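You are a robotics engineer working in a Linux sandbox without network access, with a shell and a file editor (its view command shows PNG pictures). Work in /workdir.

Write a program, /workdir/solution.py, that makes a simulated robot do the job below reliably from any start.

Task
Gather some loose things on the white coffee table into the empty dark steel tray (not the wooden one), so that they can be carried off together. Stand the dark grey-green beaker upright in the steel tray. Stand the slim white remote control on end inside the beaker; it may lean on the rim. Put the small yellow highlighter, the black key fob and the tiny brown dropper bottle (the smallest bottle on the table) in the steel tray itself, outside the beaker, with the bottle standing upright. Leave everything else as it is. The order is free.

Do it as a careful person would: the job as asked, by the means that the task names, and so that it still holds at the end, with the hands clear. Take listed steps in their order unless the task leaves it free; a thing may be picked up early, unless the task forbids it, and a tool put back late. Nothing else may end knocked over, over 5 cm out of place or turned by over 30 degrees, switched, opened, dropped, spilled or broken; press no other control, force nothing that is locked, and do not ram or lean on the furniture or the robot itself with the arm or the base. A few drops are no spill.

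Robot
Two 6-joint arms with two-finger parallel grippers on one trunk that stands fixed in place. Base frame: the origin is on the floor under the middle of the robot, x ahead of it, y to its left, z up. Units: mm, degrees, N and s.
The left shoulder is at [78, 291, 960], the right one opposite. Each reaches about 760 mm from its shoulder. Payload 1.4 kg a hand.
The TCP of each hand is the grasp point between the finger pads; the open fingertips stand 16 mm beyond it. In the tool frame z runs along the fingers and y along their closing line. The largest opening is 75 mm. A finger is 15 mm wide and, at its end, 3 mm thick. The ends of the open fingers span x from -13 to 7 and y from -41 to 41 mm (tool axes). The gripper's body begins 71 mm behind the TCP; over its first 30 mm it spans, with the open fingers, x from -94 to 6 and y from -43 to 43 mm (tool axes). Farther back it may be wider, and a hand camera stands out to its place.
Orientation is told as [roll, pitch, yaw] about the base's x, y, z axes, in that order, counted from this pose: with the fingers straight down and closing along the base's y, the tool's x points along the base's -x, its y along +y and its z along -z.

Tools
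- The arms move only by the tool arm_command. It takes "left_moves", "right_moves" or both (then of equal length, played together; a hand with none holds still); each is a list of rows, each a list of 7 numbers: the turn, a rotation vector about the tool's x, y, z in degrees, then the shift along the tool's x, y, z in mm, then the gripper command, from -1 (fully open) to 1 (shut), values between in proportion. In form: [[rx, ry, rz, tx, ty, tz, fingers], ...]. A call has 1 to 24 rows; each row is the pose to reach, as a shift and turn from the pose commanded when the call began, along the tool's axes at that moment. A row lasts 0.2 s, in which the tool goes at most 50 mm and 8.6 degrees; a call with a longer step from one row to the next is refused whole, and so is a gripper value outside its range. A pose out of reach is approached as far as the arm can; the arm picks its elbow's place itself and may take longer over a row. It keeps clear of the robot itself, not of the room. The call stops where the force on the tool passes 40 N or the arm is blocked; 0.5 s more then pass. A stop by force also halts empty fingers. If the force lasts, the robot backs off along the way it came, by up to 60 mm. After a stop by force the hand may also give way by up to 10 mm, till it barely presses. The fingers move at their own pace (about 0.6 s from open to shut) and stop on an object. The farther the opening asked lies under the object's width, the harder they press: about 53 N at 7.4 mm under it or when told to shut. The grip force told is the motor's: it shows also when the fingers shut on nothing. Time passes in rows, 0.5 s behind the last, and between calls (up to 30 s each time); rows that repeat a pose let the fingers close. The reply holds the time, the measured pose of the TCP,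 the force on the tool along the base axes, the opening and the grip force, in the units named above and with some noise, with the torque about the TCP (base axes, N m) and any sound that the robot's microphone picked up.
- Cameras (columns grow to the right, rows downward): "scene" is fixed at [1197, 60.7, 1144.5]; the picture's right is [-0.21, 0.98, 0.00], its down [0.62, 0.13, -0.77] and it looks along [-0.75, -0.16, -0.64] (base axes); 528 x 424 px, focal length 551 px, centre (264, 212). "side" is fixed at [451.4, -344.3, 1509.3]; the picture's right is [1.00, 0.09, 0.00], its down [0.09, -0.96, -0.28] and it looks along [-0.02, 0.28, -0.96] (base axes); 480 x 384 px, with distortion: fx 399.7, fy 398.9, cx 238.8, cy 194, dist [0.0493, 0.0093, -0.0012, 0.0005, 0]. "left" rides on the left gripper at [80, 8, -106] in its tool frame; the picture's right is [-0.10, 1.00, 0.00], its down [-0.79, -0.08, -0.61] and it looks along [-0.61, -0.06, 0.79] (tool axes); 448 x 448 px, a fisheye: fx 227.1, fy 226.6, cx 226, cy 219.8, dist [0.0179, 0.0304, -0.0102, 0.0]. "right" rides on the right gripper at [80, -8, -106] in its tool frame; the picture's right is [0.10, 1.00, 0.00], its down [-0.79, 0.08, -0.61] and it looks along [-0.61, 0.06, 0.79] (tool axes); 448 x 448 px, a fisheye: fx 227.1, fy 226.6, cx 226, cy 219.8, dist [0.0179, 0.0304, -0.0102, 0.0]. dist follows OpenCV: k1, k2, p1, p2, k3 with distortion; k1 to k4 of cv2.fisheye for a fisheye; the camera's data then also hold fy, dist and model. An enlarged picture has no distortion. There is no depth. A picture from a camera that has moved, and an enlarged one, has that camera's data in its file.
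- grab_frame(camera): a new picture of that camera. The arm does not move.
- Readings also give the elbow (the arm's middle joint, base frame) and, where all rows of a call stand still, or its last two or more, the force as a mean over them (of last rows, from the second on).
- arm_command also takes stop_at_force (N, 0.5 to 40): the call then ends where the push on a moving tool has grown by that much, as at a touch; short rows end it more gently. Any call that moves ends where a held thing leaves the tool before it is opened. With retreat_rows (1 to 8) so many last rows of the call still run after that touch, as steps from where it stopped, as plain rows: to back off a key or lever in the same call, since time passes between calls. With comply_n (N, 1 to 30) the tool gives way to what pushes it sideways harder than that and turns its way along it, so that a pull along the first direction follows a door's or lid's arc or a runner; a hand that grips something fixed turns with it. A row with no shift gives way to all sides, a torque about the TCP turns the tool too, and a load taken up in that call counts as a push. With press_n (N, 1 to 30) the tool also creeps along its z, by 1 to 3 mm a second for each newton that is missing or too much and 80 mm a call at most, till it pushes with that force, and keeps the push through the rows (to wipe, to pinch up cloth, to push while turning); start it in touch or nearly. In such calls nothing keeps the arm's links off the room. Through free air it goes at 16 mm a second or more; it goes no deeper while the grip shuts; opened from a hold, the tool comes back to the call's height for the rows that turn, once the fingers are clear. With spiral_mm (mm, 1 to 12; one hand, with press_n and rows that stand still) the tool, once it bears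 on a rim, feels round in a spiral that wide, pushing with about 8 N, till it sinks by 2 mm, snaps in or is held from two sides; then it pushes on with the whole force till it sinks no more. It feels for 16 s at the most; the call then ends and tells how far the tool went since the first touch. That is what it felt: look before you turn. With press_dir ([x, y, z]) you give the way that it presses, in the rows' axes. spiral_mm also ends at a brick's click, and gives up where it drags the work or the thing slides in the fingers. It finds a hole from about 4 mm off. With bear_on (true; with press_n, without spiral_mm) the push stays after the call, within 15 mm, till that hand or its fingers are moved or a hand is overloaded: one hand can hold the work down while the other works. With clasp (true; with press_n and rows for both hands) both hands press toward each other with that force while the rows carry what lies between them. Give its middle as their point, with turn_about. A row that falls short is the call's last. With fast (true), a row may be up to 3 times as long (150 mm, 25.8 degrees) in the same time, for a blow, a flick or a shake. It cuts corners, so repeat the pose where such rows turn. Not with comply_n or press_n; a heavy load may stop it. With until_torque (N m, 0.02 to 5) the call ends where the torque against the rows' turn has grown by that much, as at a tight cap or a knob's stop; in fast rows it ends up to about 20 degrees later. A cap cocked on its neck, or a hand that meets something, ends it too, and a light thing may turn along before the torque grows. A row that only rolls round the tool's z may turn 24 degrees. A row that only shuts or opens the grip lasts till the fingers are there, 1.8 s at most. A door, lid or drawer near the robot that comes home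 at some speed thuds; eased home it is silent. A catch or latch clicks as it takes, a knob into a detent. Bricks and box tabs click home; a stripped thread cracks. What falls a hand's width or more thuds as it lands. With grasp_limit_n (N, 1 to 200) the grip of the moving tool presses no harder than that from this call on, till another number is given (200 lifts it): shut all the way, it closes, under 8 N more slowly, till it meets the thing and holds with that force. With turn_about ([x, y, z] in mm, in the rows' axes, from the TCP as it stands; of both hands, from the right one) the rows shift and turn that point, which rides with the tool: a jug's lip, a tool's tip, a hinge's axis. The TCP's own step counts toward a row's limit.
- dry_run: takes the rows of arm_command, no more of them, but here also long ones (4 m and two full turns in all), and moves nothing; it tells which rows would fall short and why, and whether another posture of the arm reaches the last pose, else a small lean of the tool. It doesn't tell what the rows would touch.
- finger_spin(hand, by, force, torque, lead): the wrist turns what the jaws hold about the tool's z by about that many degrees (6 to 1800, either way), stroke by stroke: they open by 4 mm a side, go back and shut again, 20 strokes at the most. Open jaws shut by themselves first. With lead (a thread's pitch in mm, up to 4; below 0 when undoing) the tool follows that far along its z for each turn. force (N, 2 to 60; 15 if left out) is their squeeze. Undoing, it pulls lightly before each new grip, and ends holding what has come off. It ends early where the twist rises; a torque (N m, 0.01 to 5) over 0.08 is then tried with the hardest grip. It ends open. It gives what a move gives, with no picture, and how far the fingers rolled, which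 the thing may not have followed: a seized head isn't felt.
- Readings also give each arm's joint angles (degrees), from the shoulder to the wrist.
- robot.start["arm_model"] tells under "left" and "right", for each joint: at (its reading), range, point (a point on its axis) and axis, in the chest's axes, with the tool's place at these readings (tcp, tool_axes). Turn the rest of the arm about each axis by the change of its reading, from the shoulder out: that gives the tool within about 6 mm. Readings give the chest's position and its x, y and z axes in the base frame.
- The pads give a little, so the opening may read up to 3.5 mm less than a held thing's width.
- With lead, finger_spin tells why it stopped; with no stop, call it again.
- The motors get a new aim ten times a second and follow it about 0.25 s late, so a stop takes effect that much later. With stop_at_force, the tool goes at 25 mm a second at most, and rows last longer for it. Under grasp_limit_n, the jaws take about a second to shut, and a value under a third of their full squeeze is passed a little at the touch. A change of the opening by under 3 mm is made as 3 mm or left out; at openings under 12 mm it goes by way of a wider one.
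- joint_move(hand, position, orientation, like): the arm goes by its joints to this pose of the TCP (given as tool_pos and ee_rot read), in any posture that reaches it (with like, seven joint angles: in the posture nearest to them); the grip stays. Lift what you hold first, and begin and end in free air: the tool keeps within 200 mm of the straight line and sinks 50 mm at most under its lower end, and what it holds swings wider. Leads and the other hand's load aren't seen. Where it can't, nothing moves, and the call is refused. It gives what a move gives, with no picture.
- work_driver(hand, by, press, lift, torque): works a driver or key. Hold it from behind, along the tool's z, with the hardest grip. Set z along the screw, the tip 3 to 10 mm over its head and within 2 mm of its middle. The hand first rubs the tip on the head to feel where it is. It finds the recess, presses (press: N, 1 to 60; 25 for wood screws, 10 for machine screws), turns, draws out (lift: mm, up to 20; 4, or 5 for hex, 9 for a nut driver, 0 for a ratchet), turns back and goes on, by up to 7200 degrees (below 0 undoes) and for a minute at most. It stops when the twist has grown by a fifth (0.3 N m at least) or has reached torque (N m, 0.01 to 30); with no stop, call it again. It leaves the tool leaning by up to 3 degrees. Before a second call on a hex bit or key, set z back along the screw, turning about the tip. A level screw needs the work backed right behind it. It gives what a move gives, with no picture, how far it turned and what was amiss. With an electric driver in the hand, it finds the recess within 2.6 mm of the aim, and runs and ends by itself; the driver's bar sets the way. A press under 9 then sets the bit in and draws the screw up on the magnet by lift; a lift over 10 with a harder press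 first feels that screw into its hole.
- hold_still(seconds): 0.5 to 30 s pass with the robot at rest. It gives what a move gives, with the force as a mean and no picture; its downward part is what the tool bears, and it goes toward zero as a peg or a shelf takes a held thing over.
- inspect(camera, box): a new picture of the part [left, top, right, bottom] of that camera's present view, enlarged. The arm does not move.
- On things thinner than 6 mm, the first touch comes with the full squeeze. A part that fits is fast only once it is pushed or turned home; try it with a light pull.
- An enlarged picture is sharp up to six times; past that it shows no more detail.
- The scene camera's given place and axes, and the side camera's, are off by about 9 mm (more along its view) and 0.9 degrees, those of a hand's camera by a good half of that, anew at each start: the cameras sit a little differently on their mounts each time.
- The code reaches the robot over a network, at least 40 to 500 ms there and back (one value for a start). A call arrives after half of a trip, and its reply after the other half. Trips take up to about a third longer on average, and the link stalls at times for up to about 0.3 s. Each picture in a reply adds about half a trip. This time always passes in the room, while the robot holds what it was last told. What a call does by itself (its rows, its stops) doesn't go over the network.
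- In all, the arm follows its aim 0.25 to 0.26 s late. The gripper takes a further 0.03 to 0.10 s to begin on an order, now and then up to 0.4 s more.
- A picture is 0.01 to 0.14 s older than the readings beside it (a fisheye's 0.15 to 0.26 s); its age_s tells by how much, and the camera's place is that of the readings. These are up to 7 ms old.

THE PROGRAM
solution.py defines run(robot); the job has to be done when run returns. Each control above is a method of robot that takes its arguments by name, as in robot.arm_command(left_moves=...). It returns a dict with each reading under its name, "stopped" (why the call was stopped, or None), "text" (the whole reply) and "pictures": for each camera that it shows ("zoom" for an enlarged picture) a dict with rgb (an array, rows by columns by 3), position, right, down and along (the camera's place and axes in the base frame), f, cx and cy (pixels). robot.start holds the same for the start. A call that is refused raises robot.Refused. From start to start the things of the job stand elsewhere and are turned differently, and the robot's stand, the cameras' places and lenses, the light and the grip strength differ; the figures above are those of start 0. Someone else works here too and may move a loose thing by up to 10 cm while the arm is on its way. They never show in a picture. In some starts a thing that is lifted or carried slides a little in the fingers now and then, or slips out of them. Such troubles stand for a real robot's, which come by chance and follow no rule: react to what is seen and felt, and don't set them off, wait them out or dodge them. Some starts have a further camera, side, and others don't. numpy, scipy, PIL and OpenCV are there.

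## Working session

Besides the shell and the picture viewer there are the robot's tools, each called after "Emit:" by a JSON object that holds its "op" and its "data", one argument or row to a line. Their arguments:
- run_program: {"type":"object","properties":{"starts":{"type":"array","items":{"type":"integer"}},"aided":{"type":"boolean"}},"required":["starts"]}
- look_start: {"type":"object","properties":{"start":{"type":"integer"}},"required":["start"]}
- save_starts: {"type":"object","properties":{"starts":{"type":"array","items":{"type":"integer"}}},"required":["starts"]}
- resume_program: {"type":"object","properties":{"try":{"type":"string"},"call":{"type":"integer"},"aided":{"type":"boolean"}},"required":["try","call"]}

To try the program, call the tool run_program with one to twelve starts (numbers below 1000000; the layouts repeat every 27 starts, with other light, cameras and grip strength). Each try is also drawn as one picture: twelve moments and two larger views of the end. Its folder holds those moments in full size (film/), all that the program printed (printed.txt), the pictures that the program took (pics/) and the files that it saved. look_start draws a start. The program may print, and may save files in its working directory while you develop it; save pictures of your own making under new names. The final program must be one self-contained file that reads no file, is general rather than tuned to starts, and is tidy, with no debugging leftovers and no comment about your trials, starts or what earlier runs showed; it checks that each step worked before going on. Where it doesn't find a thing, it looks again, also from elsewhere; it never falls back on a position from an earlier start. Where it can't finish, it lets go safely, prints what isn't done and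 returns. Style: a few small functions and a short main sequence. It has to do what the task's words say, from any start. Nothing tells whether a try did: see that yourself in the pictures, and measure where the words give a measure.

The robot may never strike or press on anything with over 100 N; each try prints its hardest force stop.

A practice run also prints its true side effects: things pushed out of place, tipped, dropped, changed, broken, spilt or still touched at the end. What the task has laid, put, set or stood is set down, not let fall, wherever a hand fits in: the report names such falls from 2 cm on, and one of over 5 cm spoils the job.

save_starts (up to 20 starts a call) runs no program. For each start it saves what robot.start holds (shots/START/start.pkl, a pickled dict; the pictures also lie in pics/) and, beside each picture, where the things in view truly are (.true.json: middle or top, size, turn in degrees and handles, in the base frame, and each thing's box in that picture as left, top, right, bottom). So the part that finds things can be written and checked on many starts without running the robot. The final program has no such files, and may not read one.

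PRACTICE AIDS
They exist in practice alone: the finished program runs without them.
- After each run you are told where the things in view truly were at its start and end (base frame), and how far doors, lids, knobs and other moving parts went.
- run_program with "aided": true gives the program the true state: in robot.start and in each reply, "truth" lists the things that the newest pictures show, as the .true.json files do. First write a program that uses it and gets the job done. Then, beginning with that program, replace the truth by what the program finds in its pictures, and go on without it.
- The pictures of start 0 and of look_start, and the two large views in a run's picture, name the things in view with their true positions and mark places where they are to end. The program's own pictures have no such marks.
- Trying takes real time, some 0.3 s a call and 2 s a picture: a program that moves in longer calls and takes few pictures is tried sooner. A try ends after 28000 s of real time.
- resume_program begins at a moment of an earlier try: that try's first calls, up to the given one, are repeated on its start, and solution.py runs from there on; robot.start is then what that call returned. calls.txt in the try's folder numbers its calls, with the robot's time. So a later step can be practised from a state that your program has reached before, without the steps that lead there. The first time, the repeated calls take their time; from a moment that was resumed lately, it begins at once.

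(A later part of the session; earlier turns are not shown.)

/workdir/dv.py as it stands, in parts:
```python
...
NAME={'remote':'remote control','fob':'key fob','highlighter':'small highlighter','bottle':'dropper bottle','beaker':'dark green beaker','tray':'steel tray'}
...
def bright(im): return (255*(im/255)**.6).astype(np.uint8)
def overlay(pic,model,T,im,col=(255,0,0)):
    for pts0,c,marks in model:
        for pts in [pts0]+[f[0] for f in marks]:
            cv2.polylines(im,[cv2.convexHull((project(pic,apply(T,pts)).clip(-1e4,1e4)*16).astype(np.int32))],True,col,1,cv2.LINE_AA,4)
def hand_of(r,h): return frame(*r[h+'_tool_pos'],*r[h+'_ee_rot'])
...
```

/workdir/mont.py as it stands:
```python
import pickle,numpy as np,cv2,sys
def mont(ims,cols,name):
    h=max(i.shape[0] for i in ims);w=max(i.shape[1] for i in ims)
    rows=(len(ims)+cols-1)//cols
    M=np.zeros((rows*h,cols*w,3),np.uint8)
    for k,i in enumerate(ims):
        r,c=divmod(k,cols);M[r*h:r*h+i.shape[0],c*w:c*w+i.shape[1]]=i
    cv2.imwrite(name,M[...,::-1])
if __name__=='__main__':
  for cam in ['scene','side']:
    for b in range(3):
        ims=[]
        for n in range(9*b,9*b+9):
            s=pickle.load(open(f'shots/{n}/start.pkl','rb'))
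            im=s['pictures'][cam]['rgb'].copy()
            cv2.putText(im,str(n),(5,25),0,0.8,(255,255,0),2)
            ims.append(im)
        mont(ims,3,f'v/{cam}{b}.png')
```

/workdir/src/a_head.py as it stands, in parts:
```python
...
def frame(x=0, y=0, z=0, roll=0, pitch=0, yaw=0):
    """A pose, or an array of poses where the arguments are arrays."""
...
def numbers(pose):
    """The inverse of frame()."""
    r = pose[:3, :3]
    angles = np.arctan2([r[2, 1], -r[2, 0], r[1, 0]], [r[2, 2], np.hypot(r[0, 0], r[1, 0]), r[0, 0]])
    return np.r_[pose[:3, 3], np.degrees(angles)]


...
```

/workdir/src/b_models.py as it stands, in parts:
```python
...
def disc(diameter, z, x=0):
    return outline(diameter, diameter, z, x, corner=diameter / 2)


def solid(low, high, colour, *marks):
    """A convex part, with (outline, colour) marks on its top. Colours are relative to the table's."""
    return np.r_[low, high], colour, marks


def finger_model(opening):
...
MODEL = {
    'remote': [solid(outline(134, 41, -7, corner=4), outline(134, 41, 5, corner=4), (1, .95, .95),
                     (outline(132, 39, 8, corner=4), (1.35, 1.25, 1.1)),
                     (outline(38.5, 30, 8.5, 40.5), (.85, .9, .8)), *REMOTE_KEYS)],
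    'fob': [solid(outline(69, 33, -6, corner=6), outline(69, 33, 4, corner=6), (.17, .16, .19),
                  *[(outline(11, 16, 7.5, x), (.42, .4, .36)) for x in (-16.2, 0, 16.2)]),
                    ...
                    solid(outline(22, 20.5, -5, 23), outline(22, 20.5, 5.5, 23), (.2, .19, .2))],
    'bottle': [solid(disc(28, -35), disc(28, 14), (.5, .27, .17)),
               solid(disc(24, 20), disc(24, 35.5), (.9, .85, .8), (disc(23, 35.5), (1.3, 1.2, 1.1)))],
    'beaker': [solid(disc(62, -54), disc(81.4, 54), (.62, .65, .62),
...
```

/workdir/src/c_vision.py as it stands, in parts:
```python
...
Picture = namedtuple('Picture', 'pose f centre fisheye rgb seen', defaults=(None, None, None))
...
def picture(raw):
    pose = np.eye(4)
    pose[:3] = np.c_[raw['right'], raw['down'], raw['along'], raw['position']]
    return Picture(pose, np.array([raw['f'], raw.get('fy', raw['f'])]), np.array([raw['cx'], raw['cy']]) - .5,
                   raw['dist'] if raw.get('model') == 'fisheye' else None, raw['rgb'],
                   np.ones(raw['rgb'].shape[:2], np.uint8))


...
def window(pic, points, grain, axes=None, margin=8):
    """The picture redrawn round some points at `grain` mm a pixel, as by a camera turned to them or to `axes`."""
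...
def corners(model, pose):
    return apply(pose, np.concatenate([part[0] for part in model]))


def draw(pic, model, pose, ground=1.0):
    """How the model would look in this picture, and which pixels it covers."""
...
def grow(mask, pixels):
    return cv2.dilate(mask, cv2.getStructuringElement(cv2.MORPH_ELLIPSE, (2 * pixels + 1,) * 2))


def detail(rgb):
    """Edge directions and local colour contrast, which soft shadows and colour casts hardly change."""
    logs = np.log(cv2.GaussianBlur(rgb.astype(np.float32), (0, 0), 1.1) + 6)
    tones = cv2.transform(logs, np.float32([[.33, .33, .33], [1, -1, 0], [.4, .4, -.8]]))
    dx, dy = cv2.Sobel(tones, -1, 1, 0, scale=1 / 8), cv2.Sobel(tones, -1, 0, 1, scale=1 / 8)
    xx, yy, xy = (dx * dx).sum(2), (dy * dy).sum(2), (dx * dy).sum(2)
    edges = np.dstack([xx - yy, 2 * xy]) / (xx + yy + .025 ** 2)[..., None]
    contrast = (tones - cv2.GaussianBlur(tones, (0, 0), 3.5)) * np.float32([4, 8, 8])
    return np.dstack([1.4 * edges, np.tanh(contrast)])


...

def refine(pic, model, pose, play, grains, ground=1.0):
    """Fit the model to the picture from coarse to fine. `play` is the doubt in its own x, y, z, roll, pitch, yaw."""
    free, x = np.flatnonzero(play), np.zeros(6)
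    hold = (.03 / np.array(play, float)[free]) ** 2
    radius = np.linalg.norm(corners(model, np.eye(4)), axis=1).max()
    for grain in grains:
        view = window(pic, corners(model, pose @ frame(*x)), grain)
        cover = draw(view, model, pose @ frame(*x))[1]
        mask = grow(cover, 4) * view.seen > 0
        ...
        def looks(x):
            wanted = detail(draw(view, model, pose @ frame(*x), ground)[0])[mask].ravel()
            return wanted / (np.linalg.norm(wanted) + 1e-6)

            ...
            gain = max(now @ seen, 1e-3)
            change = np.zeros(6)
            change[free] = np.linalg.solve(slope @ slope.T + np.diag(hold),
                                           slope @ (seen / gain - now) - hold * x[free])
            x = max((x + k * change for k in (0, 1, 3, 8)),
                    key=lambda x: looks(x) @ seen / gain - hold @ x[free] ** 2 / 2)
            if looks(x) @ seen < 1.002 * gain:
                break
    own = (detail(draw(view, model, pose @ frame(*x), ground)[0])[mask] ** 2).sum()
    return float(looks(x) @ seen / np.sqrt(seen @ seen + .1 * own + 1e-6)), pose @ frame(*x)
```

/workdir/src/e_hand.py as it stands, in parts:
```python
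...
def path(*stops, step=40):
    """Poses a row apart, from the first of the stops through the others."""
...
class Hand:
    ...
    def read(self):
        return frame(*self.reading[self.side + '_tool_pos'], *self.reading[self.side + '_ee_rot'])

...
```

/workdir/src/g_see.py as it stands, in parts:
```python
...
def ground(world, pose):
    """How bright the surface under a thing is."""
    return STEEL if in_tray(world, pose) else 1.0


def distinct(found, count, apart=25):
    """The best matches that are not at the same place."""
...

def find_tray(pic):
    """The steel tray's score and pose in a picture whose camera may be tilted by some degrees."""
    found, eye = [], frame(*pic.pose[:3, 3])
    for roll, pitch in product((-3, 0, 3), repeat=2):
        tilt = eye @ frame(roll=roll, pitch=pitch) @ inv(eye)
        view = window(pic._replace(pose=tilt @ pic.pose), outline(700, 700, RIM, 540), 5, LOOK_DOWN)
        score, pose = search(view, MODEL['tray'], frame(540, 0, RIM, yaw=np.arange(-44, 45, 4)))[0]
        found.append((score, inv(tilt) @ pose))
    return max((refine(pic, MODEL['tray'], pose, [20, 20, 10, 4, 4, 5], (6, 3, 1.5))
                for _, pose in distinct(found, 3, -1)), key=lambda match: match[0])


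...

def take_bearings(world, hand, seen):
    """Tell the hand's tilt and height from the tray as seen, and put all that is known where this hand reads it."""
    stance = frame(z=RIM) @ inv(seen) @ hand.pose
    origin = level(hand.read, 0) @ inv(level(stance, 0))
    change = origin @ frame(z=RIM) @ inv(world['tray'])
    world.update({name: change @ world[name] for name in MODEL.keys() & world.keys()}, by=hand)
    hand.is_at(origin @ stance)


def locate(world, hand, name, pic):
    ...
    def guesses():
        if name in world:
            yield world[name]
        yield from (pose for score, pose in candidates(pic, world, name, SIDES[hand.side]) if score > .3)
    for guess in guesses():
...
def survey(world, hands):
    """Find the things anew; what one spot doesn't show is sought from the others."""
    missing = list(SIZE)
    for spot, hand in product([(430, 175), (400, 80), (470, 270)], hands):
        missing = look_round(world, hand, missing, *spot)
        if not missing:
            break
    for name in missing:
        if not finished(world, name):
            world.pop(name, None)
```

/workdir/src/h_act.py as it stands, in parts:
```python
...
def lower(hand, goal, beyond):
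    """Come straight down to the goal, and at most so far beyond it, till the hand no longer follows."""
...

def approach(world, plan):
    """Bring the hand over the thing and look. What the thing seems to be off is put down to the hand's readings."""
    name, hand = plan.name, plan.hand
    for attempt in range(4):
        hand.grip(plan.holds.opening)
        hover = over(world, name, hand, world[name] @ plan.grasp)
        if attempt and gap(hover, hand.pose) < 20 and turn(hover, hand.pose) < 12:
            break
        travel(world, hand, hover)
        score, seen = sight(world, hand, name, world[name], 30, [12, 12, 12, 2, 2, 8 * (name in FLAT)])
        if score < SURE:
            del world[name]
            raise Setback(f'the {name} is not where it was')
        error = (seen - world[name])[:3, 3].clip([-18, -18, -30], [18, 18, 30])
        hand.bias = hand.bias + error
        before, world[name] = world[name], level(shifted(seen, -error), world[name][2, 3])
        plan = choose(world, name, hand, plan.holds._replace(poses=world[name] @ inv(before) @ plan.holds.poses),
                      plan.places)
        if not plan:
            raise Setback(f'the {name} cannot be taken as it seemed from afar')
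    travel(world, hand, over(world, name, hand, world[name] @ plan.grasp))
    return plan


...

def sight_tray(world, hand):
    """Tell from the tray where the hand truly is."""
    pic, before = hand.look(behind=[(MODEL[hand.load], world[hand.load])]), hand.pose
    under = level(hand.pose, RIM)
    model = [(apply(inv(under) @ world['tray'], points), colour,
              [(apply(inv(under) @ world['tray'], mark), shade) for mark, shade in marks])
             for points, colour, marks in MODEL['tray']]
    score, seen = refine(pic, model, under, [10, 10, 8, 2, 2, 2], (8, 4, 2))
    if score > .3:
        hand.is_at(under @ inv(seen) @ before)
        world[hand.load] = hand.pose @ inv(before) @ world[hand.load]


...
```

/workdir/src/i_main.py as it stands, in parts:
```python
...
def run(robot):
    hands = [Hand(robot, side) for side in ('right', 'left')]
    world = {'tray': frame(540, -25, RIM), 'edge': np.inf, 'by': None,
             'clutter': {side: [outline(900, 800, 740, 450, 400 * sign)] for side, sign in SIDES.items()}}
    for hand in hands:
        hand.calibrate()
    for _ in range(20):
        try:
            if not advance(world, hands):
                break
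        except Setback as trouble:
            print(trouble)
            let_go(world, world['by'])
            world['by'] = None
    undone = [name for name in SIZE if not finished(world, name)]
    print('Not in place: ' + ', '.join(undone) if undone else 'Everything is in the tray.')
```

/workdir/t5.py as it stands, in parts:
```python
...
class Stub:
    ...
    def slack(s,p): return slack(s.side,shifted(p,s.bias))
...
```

View /workdir/v/a.png

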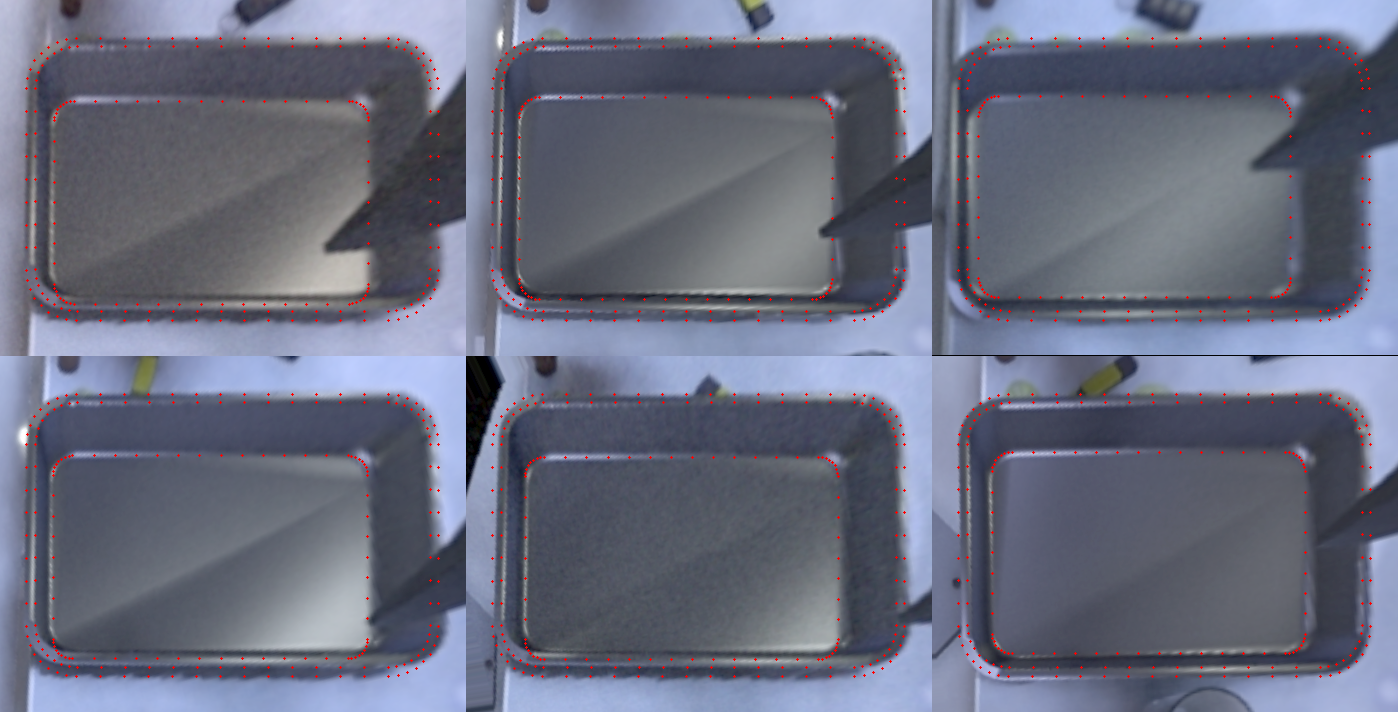

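```bash
cd /workdir && python - <<'E'
c=open('src/c_vision.py').read()
c=c.replace("xx, yy, xy = (dx * dx).sum(2), (dy * dy).sum(2), (dx * dy).sum(2)","xx, yy, xy = (cv2.transform(part, np.ones((1, 3))) for part in (dx * dx, dy * dy, dx * dy))")
open('src/c_vision.py','w').write(c)
s=open('src/g_see.py').read()
s=s.replace('''    return max((refine(pic, MODEL['tray'], pose, [20, 20, 10, 4, 4, 5], (6, 3, 1.5))
                for _, pose in distinct(found, 3, -1)), key=lambda match: match[0])
''','''    found = [refine(pic, MODEL['tray'], pose, [20, 20, 10, 4, 4, 5], (6, 3)) for _, pose in distinct(found, 4, -1)]
    return refine(pic, MODEL['tray'], distinct(found, 1)[0][1], [20, 20, 10, 4, 4, 5], (1.8,))
''').replace("[(430, 175), (400, 80), (470, 270)]","[(430, 130), (400, 40), (470, 260)]").replace("if score > .3)","if score > .4)")
open('src/g_see.py','w').write(s)
E
cat > dev.py <<'E'
# dev wrapper: logs the program's steps to out.txt, pictures to log.pkl / sheet*.jpg
from dv import *
import dv, traceback
G=vars(dv); LOG=[]; IMS=[]; S={}
def P(*a): print(*a,file=S['f'],flush=True)
def N(p): return '['+' '.join(f'{v:.0f}' for v in numbers(p))+']'
def V(v): return '['+' '.join(f'{x:.1f}' for x in v)+']'
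def wrap(owner,name):
    def deco(fn):
        get=(lambda:G[name]) if owner is None else (lambda:getattr(owner,name)); orig=get()
        new=lambda *a,**k: fn(orig,*a,**k)
        if owner is None: G[name]=new
        else: setattr(owner,name,new)
    return deco
class Spy:
    def __init__(s,r): s.r=r; s.start=r.start; s.Refused=r.Refused; s.n=0; s.truth=r.start.get('truth')
    def __getattr__(s,k):
        def call(**kw):
            s.n+=1; x=getattr(s.r,k)(**kw)
            if x.get('truth'): s.truth=x['truth']
            t=x.get('text','')
            for l in t.split('\n'):
                if any(w in l.lower() for w in('sound','heard','thud','fell short','left the')): P('   !!',s.n,l[:200])
            if x.get('stopped'): P('   !! stopped',s.n,x['stopped'])
            return x
        return call
def tru(name):
    try:
        t=[t for t in S['r'].truth if t['name']==NAME[name] and 'centre' in t][0]
        return f"true {t['centre']} yaw {t['yaw']:.0f} z {t['foot_top_z']}"
    except Exception: return ''
def show(pic,model,pose,txt):
    im=(bright(pic.rgb)*(.6+.4*pic.seen[...,None])).astype(np.uint8); overlay(pic,model,pose,im)
    im=cv2.resize(im[::-1,::-1],(224,224),interpolation=cv2.INTER_AREA); cv2.putText(im,f'{len(LOG)} {txt}',(2,14),0,.5,(255,255,0),1); IMS.append(im)
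@wrap(Hand,'look')
def _(f,h,*a,**k):
    S['pic']=f(h,*a,**k); S['hp']=h.pose; return S['pic']
def keep(kind,**k):
    LOG.append(dict(kind=kind,pic=tuple(S['pic']),hand=S['hp'],call=S['r'].n,truth=S['r'].truth,**k))
@wrap(None,'sight')
def _(f,world,h,name,pose,doubt,play,*a,**k):
    s,p=f(world,h,name,pose,doubt,play,*a,**k); who=sys._getframe(2).f_code.co_name
    show(S['pic'],MODEL[name],p,f'{who[:5]} {name[:3]} {s:.2f}')
    P(f'  #{len(LOG)} c{S["r"].n} {who} {name} {s:.2f} {N(p)} d{V(np.r_[(p-pose)[:3,3],numbers(inv(pose)@p)[3:]])} op {h.opening:.1f}',tru(name))
    keep(who,name=name,pose=pose,fit=p,score=s,shade=ground(world,pose),doubt=doubt,play=play,opening=h.opening); return s,p
@wrap(None,'find_tray')
def _(f,pic):
    s,p=f(pic); show(pic,MODEL['tray'],p,f'tray {s:.2f}'); P(f' #{len(LOG)} c{S["r"].n} tray {s:.2f} {N(p)}',tru('tray')); keep('tray',fit=p,score=s); return s,p
@wrap(None,'take_bearings')
def _(f,world,h,seen):
    f(world,h,seen); P('   ',h.side,'tray',N(world['tray']),'bias',V(h.bias),V(numbers(h.tilt)[3:]))
@wrap(None,'refine')
def _(f,*a,**k):
    S['last']=f(*a,**k); return S['last']
@wrap(None,'sight_tray')
def _(f,world,h):
    b=h.bias; f(world,h); p=S['hp']@inv(h.pose)@world['tray']; s=S['last'][0]
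    show(S['pic'],MODEL['tray'],p,f'tray {s:.2f}'); P(f'  #{len(LOG)} c{S["r"].n} tray {s:.2f} bias',V(b),'->',V(h.bias),V(numbers(h.tilt)[3:])); keep('near_tray',pose=world['tray'],fit=p,score=s)
@wrap(None,'lower')
def _(f,h,goal,beyond):
    n=S['r'].n; f(h,goal,beyond); P(f'  c{S["r"].n} lower {N(goal)} off {V(numbers(h.pose)-numbers(goal))} calls {S["r"].n-n} slack {h.slack(h.pose):.1f} F {h.reading[h.side+"_contact_force"]}')
@wrap(None,'approach')
def _(f,world,p):
    P(f'c{S["r"].n} t{time.time()-S["t"]:.0f} PLAN {p.hand.side} {p.name} {p.places.__name__} cost {p.cost:.0f} from {N(world[p.name]@p.grasp)} to {N(p.goal@p.grasp)}')
    return f(world,p)
@wrap(Hand,'calibrate')
def _(f,h):
    f(h); P(h.side,'mount',V(h.mount[:3,3]),round(S['last'][0],2))
G['print']=lambda *a: (P('>>',*a),print(*a))
def run(robot,fn=None):
    S.update(f=open('out.txt','w'),r=Spy(robot),t=time.time()); LOG.clear(); IMS.clear()
    try: (fn or dv.run)(S['r'])
    except Exception: P(traceback.format_exc())
    P(f'end c{S["r"].n} t{time.time()-S["t"]:.0f} cpu{time.process_time():.0f}')
    pickle.dump(LOG,open('log.pkl','wb'))
    for i in range(0,len(IMS),42): mont(IMS[i:i+42],7,f'sheet{i//42}.jpg')
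E
cat > solution.py <<'E'
import sys; sys.path.insert(0,'/workdir')
from dev import run
E
python -c "import solution"
```

```text
(no output)
```

Emit:
{"op": "run_program", "data": {
  "starts": [18],
  "aided": true
}}

```text
start 18: the program ran to its end; ended at 525 s after 380 calls; force stops 0; side effects: none; picture: runs/014_start18/film.png
truly, at the start (base frame, mm): dark green beaker middle [588.0, -259.0, 479.0], turned 170.0 degrees; steel tray top [547.0, 28.0, 427.0], turned 85.0 degrees; remote control middle [444.0, -325.0, 433.0], turned 11.0 degrees; tea cup top [588.0, -259.0, 430.0], turned 170.0 degrees; small highlighter middle [450.0, 284.0, 431.0], turned -12.0 degrees; key fob middle [568.0, 255.0, 432.0], turned -155.0 degrees; dropper bottle middle [380.0, 240.0, 459.0], turned -90.0 degrees; lid middle [380.0, 240.0, 488.0], turned -90.0 degrees; tall red tea tin lid middle [467.0, 435.0, 667.0], turned -92.0 degrees; tall red tea tin middle [467.0, 435.0, 569.0], turned -92.0 degrees; steel tray middle [547.0, 28.0, 449.0], turned 85.0 degrees; round red tea caddy lid middle [636.0, 424.0, 634.0], turned -90.0 degrees; round red tea caddy middle [636.0, 424.0, 548.0], turned -90.0 degrees; orange tea tin lid middle [464.0, 529.0, 630.0], turned -92.0 degrees; slim red tea caddy lid middle [589.0, 511.0, 614.0], turned -90.0 degrees; orange tea tin middle [464.0, 529.0, 548.0], turned -92.0 degrees
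truly, at the end (base frame, mm): dark green beaker middle [588.0, -259.0, 479.0], turned 170.0 degrees; steel tray top [547.0, 28.0, 427.0], turned 85.0 degrees; remote control middle [444.0, -325.0, 433.0], turned 11.0 degrees; tea cup top [588.0, -259.0, 430.0], turned 170.0 degrees; small highlighter middle [400.0, 347.0, 431.0], turned -12.0 degrees; key fob middle [568.0, 255.0, 432.0], turned -155.0 degrees; dropper bottle middle [503.0, 102.0, 463.0], turned -105.0 degrees; tall red tea tin lid middle [467.0, 435.0, 667.0], turned -92.0 degrees; lid middle [503.0, 102.0, 492.0], turned -105.0 degrees; tall red tea tin middle [467.0, 435.0, 569.0], turned -92.0 degrees; round red tea caddy lid middle [636.0, 424.0, 634.0], turned -90.0 degrees; steel tray middle [547.0, 28.0, 449.0], turned 85.0 degrees; orange tea tin lid middle [464.0, 529.0, 630.0], turned -92.0 degrees; round red tea caddy middle [636.0, 424.0, 548.0], turned -90.0 degrees; slim red tea caddy lid middle [589.0, 511.0, 614.0], turned -90.0 degrees; orange tea tin middle [464.0, 529.0, 548.0], turned -92.0 degrees
the highlighter is not where it was
the fob cannot be taken as it seemed from afar
the fob cannot be taken as it seemed from afar
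the fob cannot be taken as it seemed from afar
the fob cannot be taken as it seemed from afar
the fob cannot be taken as it seemed from afar
the fob cannot be taken as it seemed from afar
the fob cannot be taken as it seemed from afar
the fob cannot be taken as it seemed from afar
the fob cannot be taken as it seemed from afar
Not in place: remote, fob, highlighter, beaker
```

```bash
cd /workdir && head -70 runs/014_start18/out.txt | cut -c1-220; tail -1 runs/014_start18/out.txt
```

```text
right mount [2.7 -6.1 -12.9] 0.56
left mount [3.1 -3.3 -11.0] 0.48
 #0 c8 tray 0.56 [555 27 489 3 -1 -4] true [547.0, 28.0, 449.0] yaw 85 z [425.0, 473.0]
    right tray [548 13 473 0 -0 -4] bias [-0.0 0.0 5.3] [-2.5 1.4 -0.0]
  #1 c10 locate remote 0.72 [451 -329 433 0 -0 11] d[-0.3 0.0 -0.0 0.0 -0.0 0.0] op 74.9 true [444.0, -325.0, 433.0] yaw 11 z [425.0, 442.0]
  #2 c12 locate highlighter 0.26 [332 -277 431 0 -0 -92] d[0.1 1.4 -0.2 0.0 -0.0 0.3] op 74.9 true [450.0, 284.0, 431.0] yaw -12 z [425.0, 437.0]
  #3 c14 locate beaker 0.67 [593 -260 479 0 -0 0] d[-0.1 0.4 0.3 0.0 -0.0 0.0] op 74.9 true [588.0, -259.0, 479.0] yaw 170 z [425.0, 533.0]
 #4 c18 tray 0.59 [514 37 457 -1 7 -7] true [547.0, 28.0, 449.0] yaw 85 z [425.0, 473.0]
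    left tray [554 35 473 0 -0 -7] bias [0.0 0.0 -2.5] [-0.3 -7.0 0.0]
  #5 c20 locate fob 0.78 [592 266 433 0 -0 -157] d[0.0 0.3 0.2 0.0 -0.0 -0.3] op 74.9 true [568.0, 255.0, 432.0] yaw -155 z [425.0, 440.0]
  #6 c22 locate highlighter 0.65 [462 291 431 0 -0 -13] d[-0.3 0.1 0.1 0.0 -0.0 0.4] op 74.9 true [450.0, 284.0, 431.0] yaw -12 z [425.0, 437.0]
  #7 c24 locate bottle 0.59 [390 248 460 0 -0 0] d[-1.2 -1.0 -0.1 0.0 -0.0 0.0] op 74.9 true [380.0, 240.0, 459.0] yaw -90 z [425.0, 493.0]
c24 t82 PLAN left bottle tray_places cost 7 from [385 248 462 0 -30 0] to [523 107 464 0 -30 -27]
  #8 c32 approach bottle 0.47 [389 240 437 -0 2 0] d[-2.0 -8.8 -23.6 -0.1 1.5 0.0] op 56.2 true [380.0, 240.0, 459.0] yaw -90 z [425.0, 493.0]
  c40 lower [385 248 462 0 -30 0] off [1.1 -1.0 1.0 -0.1 -0.5 -0.0] calls 7 slack 20.8 F [0.6, 0.7, 2.5]
  #9 c44 check_load bottle 0.38 [385 248 488 4 -0 -6] d[3.1 -2.8 -2.3 3.5 -1.8 -6.0] op 26.5 true [371.0, 240.0, 487.0] yaw -90 z [452.0, 521.0]
  #10 c48 tray 0.59 bias [-2.0 -8.8 -26.2] -> [-11.2 -2.0 -16.1] [0.1 -5.7 -0.9]
  #11 c50 check_load bottle 0.46 [519 99 509 1 9 -11] d[2.8 -1.0 -3.6 0.3 7.7 2.9] op 26.1 true [488.0, 99.0, 518.0] yaw -97 z [483.0, 553.0]
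  c65 lower [515 110 467 -5 -36 -13] off [5.9 -2.6 -9.7 -0.3 -1.7 0.2] calls 13 slack 11.8 F [2.3, -1.7, -1.6]
  #12 c69 confirm bottle 0.46 [526 103 458 -1 -1 -18] d[-1.3 -0.8 -5.0 -0.6 -0.7 -0.0] op 56.6 true [503.0, 102.0, 463.0] yaw -105 z [429.0, 497.0]
c69 t237 PLAN left highlighter tray_places cost 5 from [457 292 442 0 -20 -13] to [429 51 444 0 -20 -87]
  #13 c74 approach highlighter 0.46 [432 293 465 -11 24 -16] d[-30.0 2.8 33.8 -10.9 23.7 -2.3] op 46.4 true [400.0, 347.0, 431.0] yaw -12 z [425.0, 437.0]
  #14 c78 approach highlighter 0.34 [440 286 401 -1 -11 169] d[-10.1 -4.6 -30.3 -1.5 -11.5 -175.5] op 46.4 true [400.0, 347.0, 431.0] yaw -12 z [425.0, 437.0]
>> the highlighter is not where it was
 #15 c84 tray 0.58 [551 28 475 -2 0 -5] 
    right tray [554 42 473 0 -0 -5] bias [0.0 0.0 14.5] [-0.1 0.7 -0.0]
  #16 c86 locate remote 0.55 [451 -299 434 0 -0 10] d[0.5 -0.9 0.6 0.0 -0.0 0.9] op 74.9 true [444.0, -325.0, 433.0] yaw 11 z [425.0, 442.0]
  #17 c88 locate highlighter 0.24 [335 -262 436 0 -0 88] d[-0.7 -15.1 4.8 0.0 -0.0 0.2] op 74.9 true [400.0, 347.0, 431.0] yaw -12 z [425.0, 437.0]
  #18 c90 locate highlighter 0.26 [336 -208 431 0 -0 88] d[0.1 2.4 -0.1 0.0 -0.0 -0.0] op 74.9 true [400.0, 347.0, 431.0] yaw -12 z [425.0, 437.0]
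  #19 c92 locate bottle 0.48 [508 114 458 0 -0 -16] d[-16.0 5.4 -4.7 0.0 -0.0 -0.0] op 74.9 true [503.0, 102.0, 463.0] yaw -105 z [429.0, 497.0]
  #20 c94 locate beaker 0.59 [588 -239 477 0 -0 -1] d[-5.3 -6.8 -1.8 0.0 -0.0 0.0] op 74.9 true [588.0, -259.0, 479.0] yaw 170 z [425.0, 533.0]
 #21 c97 tray 0.57 [570 32 457 -0 1 -8] true [547.0, 28.0, 449.0] yaw 85 z [425.0, 473.0]
    left tray [549 35 473 0 -0 -7] bias [0.0 0.0 1.1] [0.1 -6.8 -0.0]
  #22 c99 locate highlighter 0.64 [409 353 431 0 -0 -13] d[-0.2 -0.2 0.1 0.0 -0.0 1.5] op 74.9 true [400.0, 347.0, 431.0] yaw -12 z [425.0, 437.0]
c99 t310 PLAN left fob tray_places cost 9 from [562 255 442 0 -35 23] to [432 112 444 0 -35 -47]
  #23 c106 approach fob 0.68 [592 267 408 3 -2 23] d[5.4 1.5 -25.0 2.8 -1.7 -180.0] op 58.1 true [568.0, 255.0, 432.0] yaw -155 z [425.0, 440.0]
>> the fob cannot be taken as it seemed from afar
 #24 c112 tray 0.59 [554 42 471 1 -1 -5] true [547.0, 28.0, 449.0] yaw 85 z [425.0, 473.0]
    right tray [549 39 473 0 -0 -5] bias [0.0 -0.0 9.1] [-0.6 1.6 -0.0]
  #25 c114 locate remote 0.60 [447 -306 436 0 -0 11] d[1.1 -3.1 1.5 0.0 -0.0 0.4] op 74.9 true [444.0, -325.0, 433.0] yaw 11 z [425.0, 442.0]
  #26 c116 locate bottle 0.50 [504 112 459 0 -0 -16] d[1.3 0.6 0.8 0.0 -0.0 0.0] op 74.9 true [503.0, 102.0, 463.0] yaw -105 z [429.0, 497.0]
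  #27 c118 locate beaker 0.62 [586 -242 480 0 -0 -1] d[2.9 -0.1 2.1 0.0 -0.0 -0.0] op 74.9 true [588.0, -259.0, 479.0] yaw 170 z [425.0, 533.0]
 #28 c123 tray 0.57 [545 30 497 -0 -0 -7] true [547.0, 28.0, 449.0] yaw 85 z [425.0, 473.0]
    left tray [550 32 473 0 -0 -7] bias [0.0 0.0 0.3] [0.2 -6.8 -0.0]
  #29 c125 locate fob 0.75 [586 262 432 0 -0 -157] d[-1.4 -0.4 -0.9 0.0 -0.0 179.9] op 74.9 true [568.0, 255.0, 432.0] yaw -155 z [425.0, 440.0]
  #30 c127 locate highlighter 0.64 [409 350 431 0 -0 -13] d[-1.9 -0.2 -0.1 0.0 -0.0 -0.0] op 74.9 true [400.0, 347.0, 431.0] yaw -12 z [425.0, 437.0]
  #31 c129 locate bottle 0.57 [506 106 458 0 -0 -18] d[-1.9 -0.7 -0.2 0.0 -0.0 0.0] op 74.9 true [503.0, 102.0, 463.0] yaw -105 z [429.0, 497.0]
c129 t388 PLAN left fob tray_places cost 9 from [562 252 442 0 -35 23] to [434 109 445 0 -35 -47]
  #32 c134 approach fob 0.67 [591 268 409 3 -2 24] d[4.7 5.9 -22.7 3.2 -1.6 -179.7] op 58.1 true [568.0, 255.0, 432.0] yaw -155 z [425.0, 440.0]
>> the fob cannot be taken as it seemed from afar
 #33 c141 tray 0.58 [548 38 474 -1 0 -5] true [547.0, 28.0, 449.0] yaw 85 z [425.0, 473.0]
    right tray [549 42 473 0 -0 -5] bias [0.0 -0.0 12.1] [0.0 1.4 -0.0]
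  #34 c143 locate remote 0.56 [448 -300 434 0 -0 11] d[-0.7 2.6 -1.2 0.0 -0.0 -0.2] op 74.9 true [444.0, -325.0, 433.0] yaw 11 z [425.0, 442.0]
  #35 c145 locate bottle 0.49 [504 114 459 0 -0 -16] d[1.9 0.1 1.0 0.0 -0.0 -0.0] op 74.9 true [503.0, 102.0, 463.0] yaw -105 z [429.0, 497.0]
  #36 c147 locate beaker 0.56 [585 -239 478 0 -0 -1] d[-1.6 0.1 -1.7 0.0 -0.0 -0.0] op 74.9 true [588.0, -259.0, 479.0] yaw 170 z [425.0, 533.0]
 #37 c156 tray 0.58 [544 26 496 -0 0 -7] true [547.0, 28.0, 449.0] yaw 85 z [425.0, 473.0]
    left tray [550 33 473 0 -0 -7] bias [-0.0 0.0 0.8] [0.4 -7.0 -0.0]
  #38 c158 locate fob 0.75 [587 263 432 0 -0 -157] d[0.8 -0.6 0.3 0.0 -0.0 179.9] op 74.9 true [568.0, 255.0, 432.0] yaw -155 z [425.0, 440.0]
  #39 c160 locate highlighter 0.64 [410 350 431 0 -0 -13] d[0.6 -0.8 0.1 0.0 -0.0 0.2] op 74.9 true [400.0, 347.0, 431.0] yaw -12 z [425.0, 437.0]
  #40 c162 locate bottle 0.57 [506 107 459 0 -0 -18] d[-1.6 -0.4 -0.2 0.0 -0.0 0.0] op 74.9 true [503.0, 102.0, 463.0] yaw -105 z [429.0, 497.0]
c162 t468 PLAN left fob tray_places cost 9 from [563 252 442 0 -35 23] to [427 81 445 0 -35 53]
  #41 c167 approach fob 0.67 [593 269 408 3 -2 24] d[5.2 6.2 -24.1 2.9 -2.4 -179.7] op 58.1 true [568.0, 255.0, 432.0] yaw -155 z [425.0, 440.0]
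>> the fob cannot be taken as it seemed from afar
 #42 c173 tray 0.57 [550 42 474 0 0 -5] true [547.0, 28.0, 449.0] yaw 85 z [425.0, 473.0]
    right tray [551 41 473 0 -0 -5] bias [0.0 0.0 13.3] [-0.2 1.2 0.0]
  #43 c175 locate remote 0.56 [449 -301 434 0 -0 11] d[0.1 0.3 0.0 0.0 -0.0 -0.1] op 74.9 true [444.0, -325.0, 433.0] yaw 11 z [425.0, 442.0]
  #44 c177 locate bottle 0.49 [505 113 460 0 -0 -16] d[0.8 -0.1 0.5 0.0 -0.0 -0.0] op 74.9 true [503.0, 102.0, 463.0] yaw -105 z [429.0, 497.0]
  #45 c179 locate beaker 0.58 [587 -240 477 0 -0 -1] d[0.2 0.1 -0.5 0.0 -0.0 0.0] op 74.9 true [588.0, -259.0, 479.0] yaw 170 z [425.0, 533.0]
 #46 c186 tray 0.57 [545 26 496 -0 -1 -7] true [547.0, 28.0, 449.0] yaw 85 z [425.0, 473.0]
    left tray [547 35 473 0 -0 -7] bias [0.0 0.0 -2.8] [0.9 -6.4 -0.1]
end c380 t975 cpu189
```

View /workdir/runs/014_start18/sheet0.jpg

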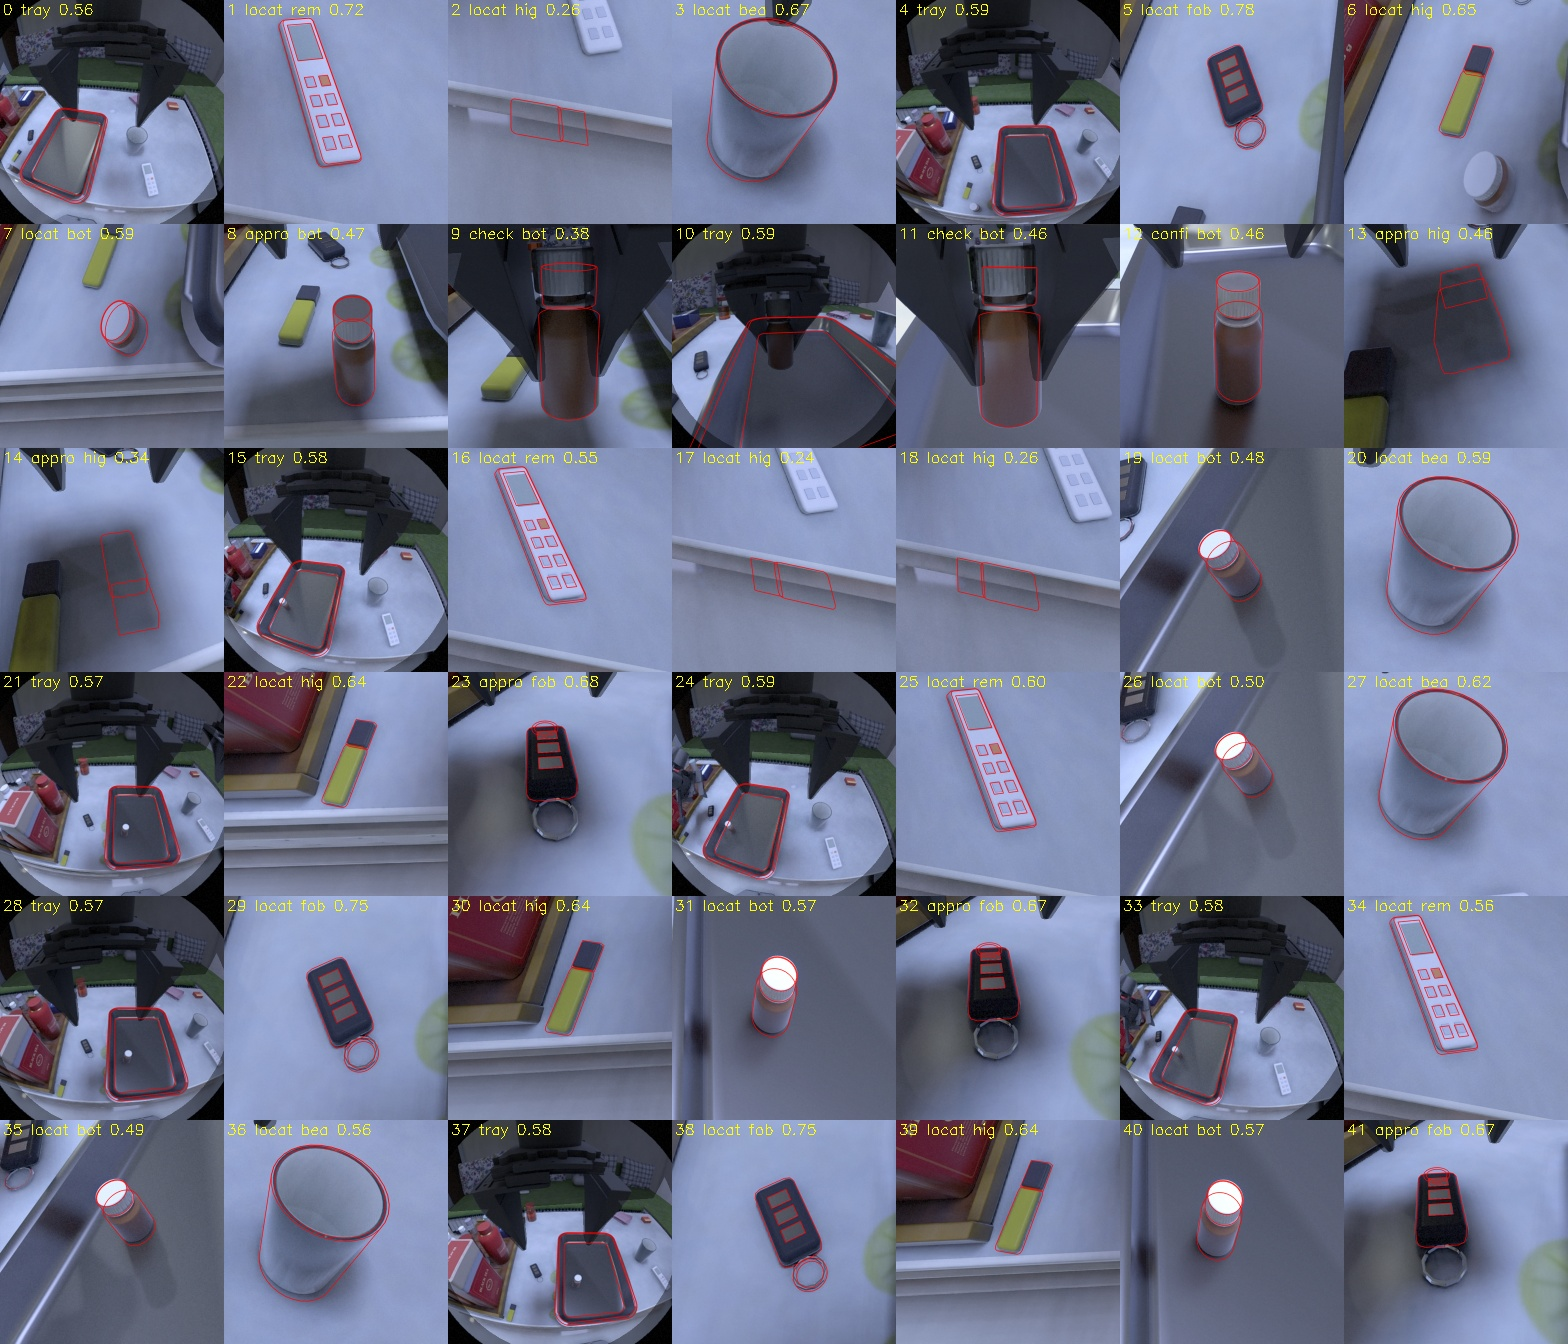

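```bash
cd /workdir && ls runs/014_start18/pics | head -8 && python - <<'E'
from dv import *
import json
print({k:v.round(1) for k,v in pickle.load(open('v/mount.pkl','rb')).items()})
st=pickle.load(open('shots/18/start.pkl','rb'))
fs=sorted(glob.glob('runs/014_start18/pics/*zoom*.png'))[:2]; ims=[]
for f,h in zip(fs,('right','left')):
    d=json.load(open(f[:-4]+'.json')); d['rgb']=cv2.imread(f)[...,::-1].copy(); pic=picture(d); H=hand_of(st,h)
    s,T=refine(pic,finger_model(75),H,[5,5,5,0,0,0],(3,1.5,.7,.4)); print(f,s,(inv(H)@T)[:3,3])
    im=bright(pic.rgb); overlay(pic,finger_model(75),T,im); overlay(pic,finger_model(75),H,im,(0,255,0)); ims.append(im)
    pic=picture(st['pictures'][h]); im=bright(pic.rgb); overlay(pic,finger_model(75),T,im); overlay(pic,finger_model(75),H,im,(0,255,0)); ims.append(im)
mont(ims,2,'v/a.png')
E
```

```text
000_left.json
000_left.png
000_right.json
000_right.png
000_scene.json
000_scene.png
000_side.json
000_side.png
{('006_start11', 'right'): array([-1.7,  2.5,  0.4]), ('006_start11', 'left'): array([-4.4, -1.1, 17.5]), ('006_start13', 'right'): array([ 0.4, -2.7, -0.7]), ('006_start13', 'left'): array([ 9.9, -3.4, -1.7]), ('006_start17', 'right'): array([-0.4,  2.4,  0.4]), ('006_start17', 'left'): array([ 4.7, -1.7, -4.9]), ('006_start2', 'right'): array([ 5.7, -4.3, -4.5]), ('006_start2', 'left'): array([ 2. , -3. , -0.9]), ('006_start5', 'right'): array([-0.2, -2.1,  4.2]), ('006_start5', 'left'): array([ 6.9, -2.6, -7.6]), ('006_start9', 'right'): array([ 5.7, -1.4, -0.6]), ('006_start9', 'left'): array([1.1, 8.8, 6.6])}
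runs/014_start18/pics/002_zoom.png 0.5601779222488403 [-2.6  6.2 13. ]
runs/014_start18/pics/004_zoom.png 0.4835631251335144 [-3.2  3.4 11. ]
```

View /workdir/v/a.png

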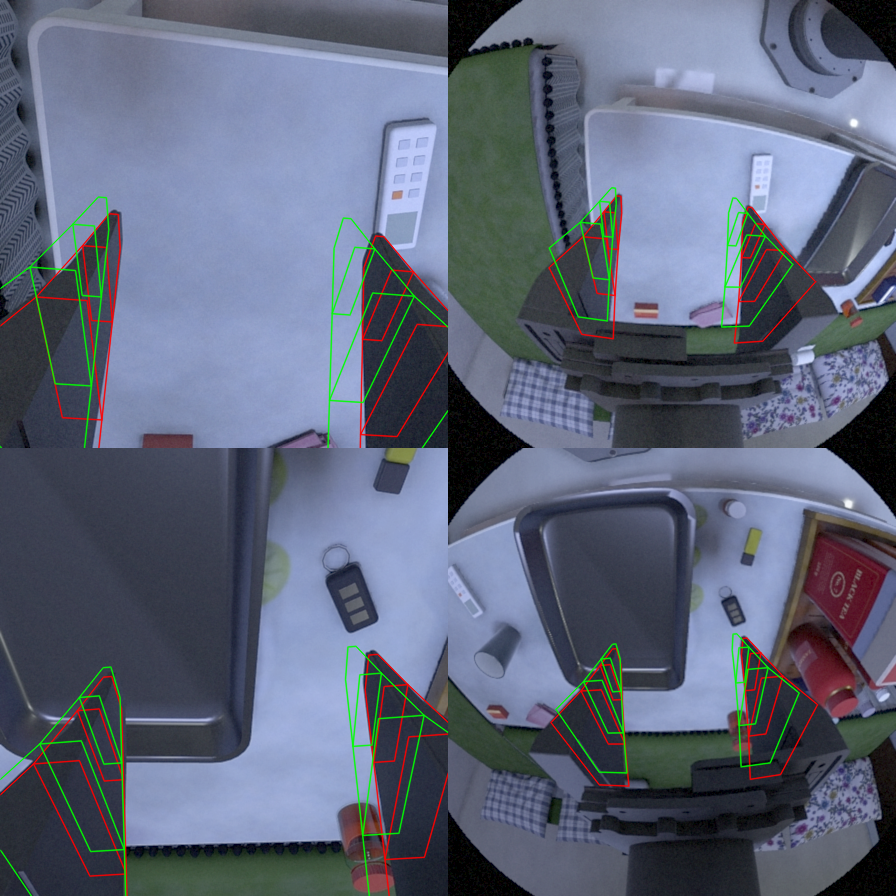

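```bash
cd /workdir && python - <<'E'
from dv import *
L=pickle.load(open('runs/014_start18/log.pkl','rb')); ims=[]
for i in (13,14,8,9,12,23):
    e=L[i]; pic=Picture(*e['pic']); M=MODEL[e['name']]
    v=window(pic,corners(M,e['fit']),.6); d=detail(v.rgb); m,c=draw(v,M,e['fit'],e['shade']); w=detail(m); mask=grow(c,4)*v.seen>0
    print(i,e['score'],mask.sum(),c.sum(),(d[mask]**2).sum(0),(w[mask]**2).sum(0),(d[mask]*w[mask]).sum(0))
    vis=lambda d:np.dstack([np.hypot(d[...,0],d[...,1])*180,128+127*d[...,2],128+127*d[...,4]]).clip(0,255).astype(np.uint8)
    ims.append(np.vstack([bright(v.rgb),vis(d),vis(w)]))
mont(ims,6,'v/a.png')
E
```

```text
13 0.4588802456855774 3676 2793 [1499.7  837.5   88.9   14.5   15.3] [1735.4  664.9  706.3    6.2 1471.6] [796.1 420.9 115.5   1.7  17.8]
14 0.33886387944221497 4921 3806 [1529.4  566.5   28.3   11.8    8.2] [2415.8  707.9 1105.7   12.1 1379.5] [827.3 256.6  44.7   0.3  11.1]
8 0.4719918668270111 5707 4543 [3549.5 1842.7  829.3  294.3  303. ] [2043.8  991.2  929.9  906.1  805.7] [1709.3  588.9  351.9  226.   148.3]
9 0.37687286734580994 5014 5383 [3798.4 1372.   730.8  307.6  373.9] [1462.5  364.1  622.   613.2  549.8] [855.5 189.1 318.6 290.8 225.2]
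12 0.4598679542541504 6227 4980 [3883.2 1236.2  620.1  354.2  385.5] [2579.7  877.4  606.4  974.6  866.7] [1977.6  405.4  251.7  233.9   95.9]
23 0.6763125658035278 8586 7214 [6928.2 2468.4 3130.7  262.8  568.8] [5180.  1088.7 2620.1   34.8  238.5] [4574.2  856.8 2185.4   11.1  103.6]
```

View /workdir/v/a.png

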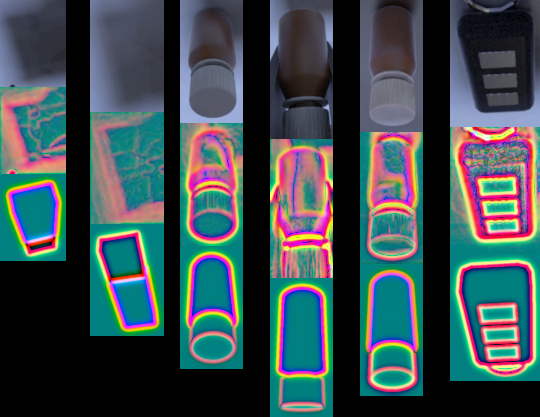

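```bash
cd /workdir && python - <<'E'
def sub(path,*pairs):
    s=open(path).read()
    for a,b in zip(pairs[::2],pairs[1::2]):
        assert a in s,(path,a); s=s.replace(a,b)
    open(path,'w').write(s)
open('ed.py','w').write('''def sub(path,*pairs):
    path='/workdir/'+path; s=open(path).read()
    for a,b in zip(pairs[::2],pairs[1::2]):
        assert a in s,(path,a); s=s.replace(a,b)
    open(path,'w').write(s)
''')
sub('src/c_vision.py','''    own = (detail(draw(view, model, pose @ frame(*x), ground)[0])[mask] ** 2).sum()
    return float(looks(x) @ seen / np.sqrt(seen @ seen + .1 * own + 1e-6)), pose @ frame(*x)
''','''    score = likeness(detail(draw(view, model, pose @ frame(*x), ground)[0])[mask], seen.reshape(-1, 5))
    return score - 2 * hold @ x[free] ** 2, pose @ frame(*x)
''','def refine(','''def likeness(wanted, seen):
    """Up to 1 where both the edges and the colours agree; a shadow has only edges."""
    both, own, other = (np.add.reduceat((a * b).sum(0), [0, 2])
                        for a, b in ((wanted, seen), (wanted, wanted), (seen, seen)))
    return float(np.sqrt(np.prod(both.clip(0) / np.sqrt(own * (other + .1 * own) + 1e-6))))


def refine(''')
sub('src/b_models.py','''[solid(disc(28, -35), disc(28, 14), (.5, .27, .17)),
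''','''[solid(disc(28, -35), np.r_[disc(28, 11), disc(23, 15.5)], (.36, .24, .2)),
''')
E
cat > t8.py <<'E'
# re-score logged close looks
from dv import *
from collections import defaultdict
R=defaultdict(list)
for f in sys.argv[1:]:
  for i,e in enumerate(pickle.load(open(f+'/log.pkl','rb'))[:45]):
    pic=Picture(*e['pic'])
    if 'name' in e: s,p=refine(pic,MODEL[e['name']],e['fit'],e['play'],(.6,),e['shade']); R[e['name'],e['kind']].append(f"{i}:{e['score']:.2f}>{s:.2f}")
    elif e['kind']=='tray': s,p=refine(pic,MODEL['tray'],e['fit'],[20,20,10,4,4,5],(1.8,)); R['tray',''].append(f"{i}:{e['score']:.2f}>{s:.2f}")
for k in sorted(R): print(k,*R[k])
E
python t8.py runs/014_start18; python - <<'E'
import sys; sys.path.insert(0,'/workdir')
from dv import *
L=pickle.load(open('/workdir/runs/014_start18/log.pkl','rb')); ims=[]
for i in (8,9,11,12,7,31):
    e=L[i]; pic=Picture(*e['pic']); M=MODEL[e['name']]
    s,p=refine(pic,M,e['fit'],e['play'],(1,.6),e['shade'])
    v=window(pic,corners(M,p),.25); m,c=draw(v,M,p,e['shade']); o=bright(v.rgb); overlay(v,M,p,o)
    ims.append(np.vstack([bright(v.rgb)[::-1,::-1],o[::-1,::-1]]))
mont(ims,6,'/workdir/v/a.png')
E
```

```text
('beaker', 'locate') 3:0.67>0.65 20:0.59>0.54 27:0.62>0.59 36:0.56>0.49
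('bottle', 'approach') 8:0.47>0.47
('bottle', 'check_load') 9:0.38>0.40 11:0.46>0.48
('bottle', 'confirm') 12:0.46>0.42
('bottle', 'locate') 7:0.59>0.57 19:0.48>0.46 26:0.50>0.47 31:0.57>0.55 35:0.49>0.46 40:0.57>0.55 44:0.49>0.46
('fob', 'approach') 23:0.68>0.68 32:0.67>0.66 41:0.67>0.67
('fob', 'locate') 5:0.78>0.78 29:0.75>0.75 38:0.75>0.75
('highlighter', 'approach') 13:0.46>0.28 14:0.34>0.13
('highlighter', 'locate') 2:0.26>0.26 6:0.65>0.63 17:0.24>0.26 18:0.26>0.27 22:0.64>0.63 30:0.64>0.62 39:0.64>0.62
('remote', 'locate') 1:0.72>0.72 16:0.55>0.54 25:0.60>0.60 34:0.56>0.55 43:0.56>0.56
('tray', '') 0:0.56>0.43 4:0.59>0.51 15:0.58>0.47 21:0.57>0.46 24:0.59>0.47 28:0.57>0.45 33:0.58>0.46 37:0.58>0.44 42:0.57>0.46
```

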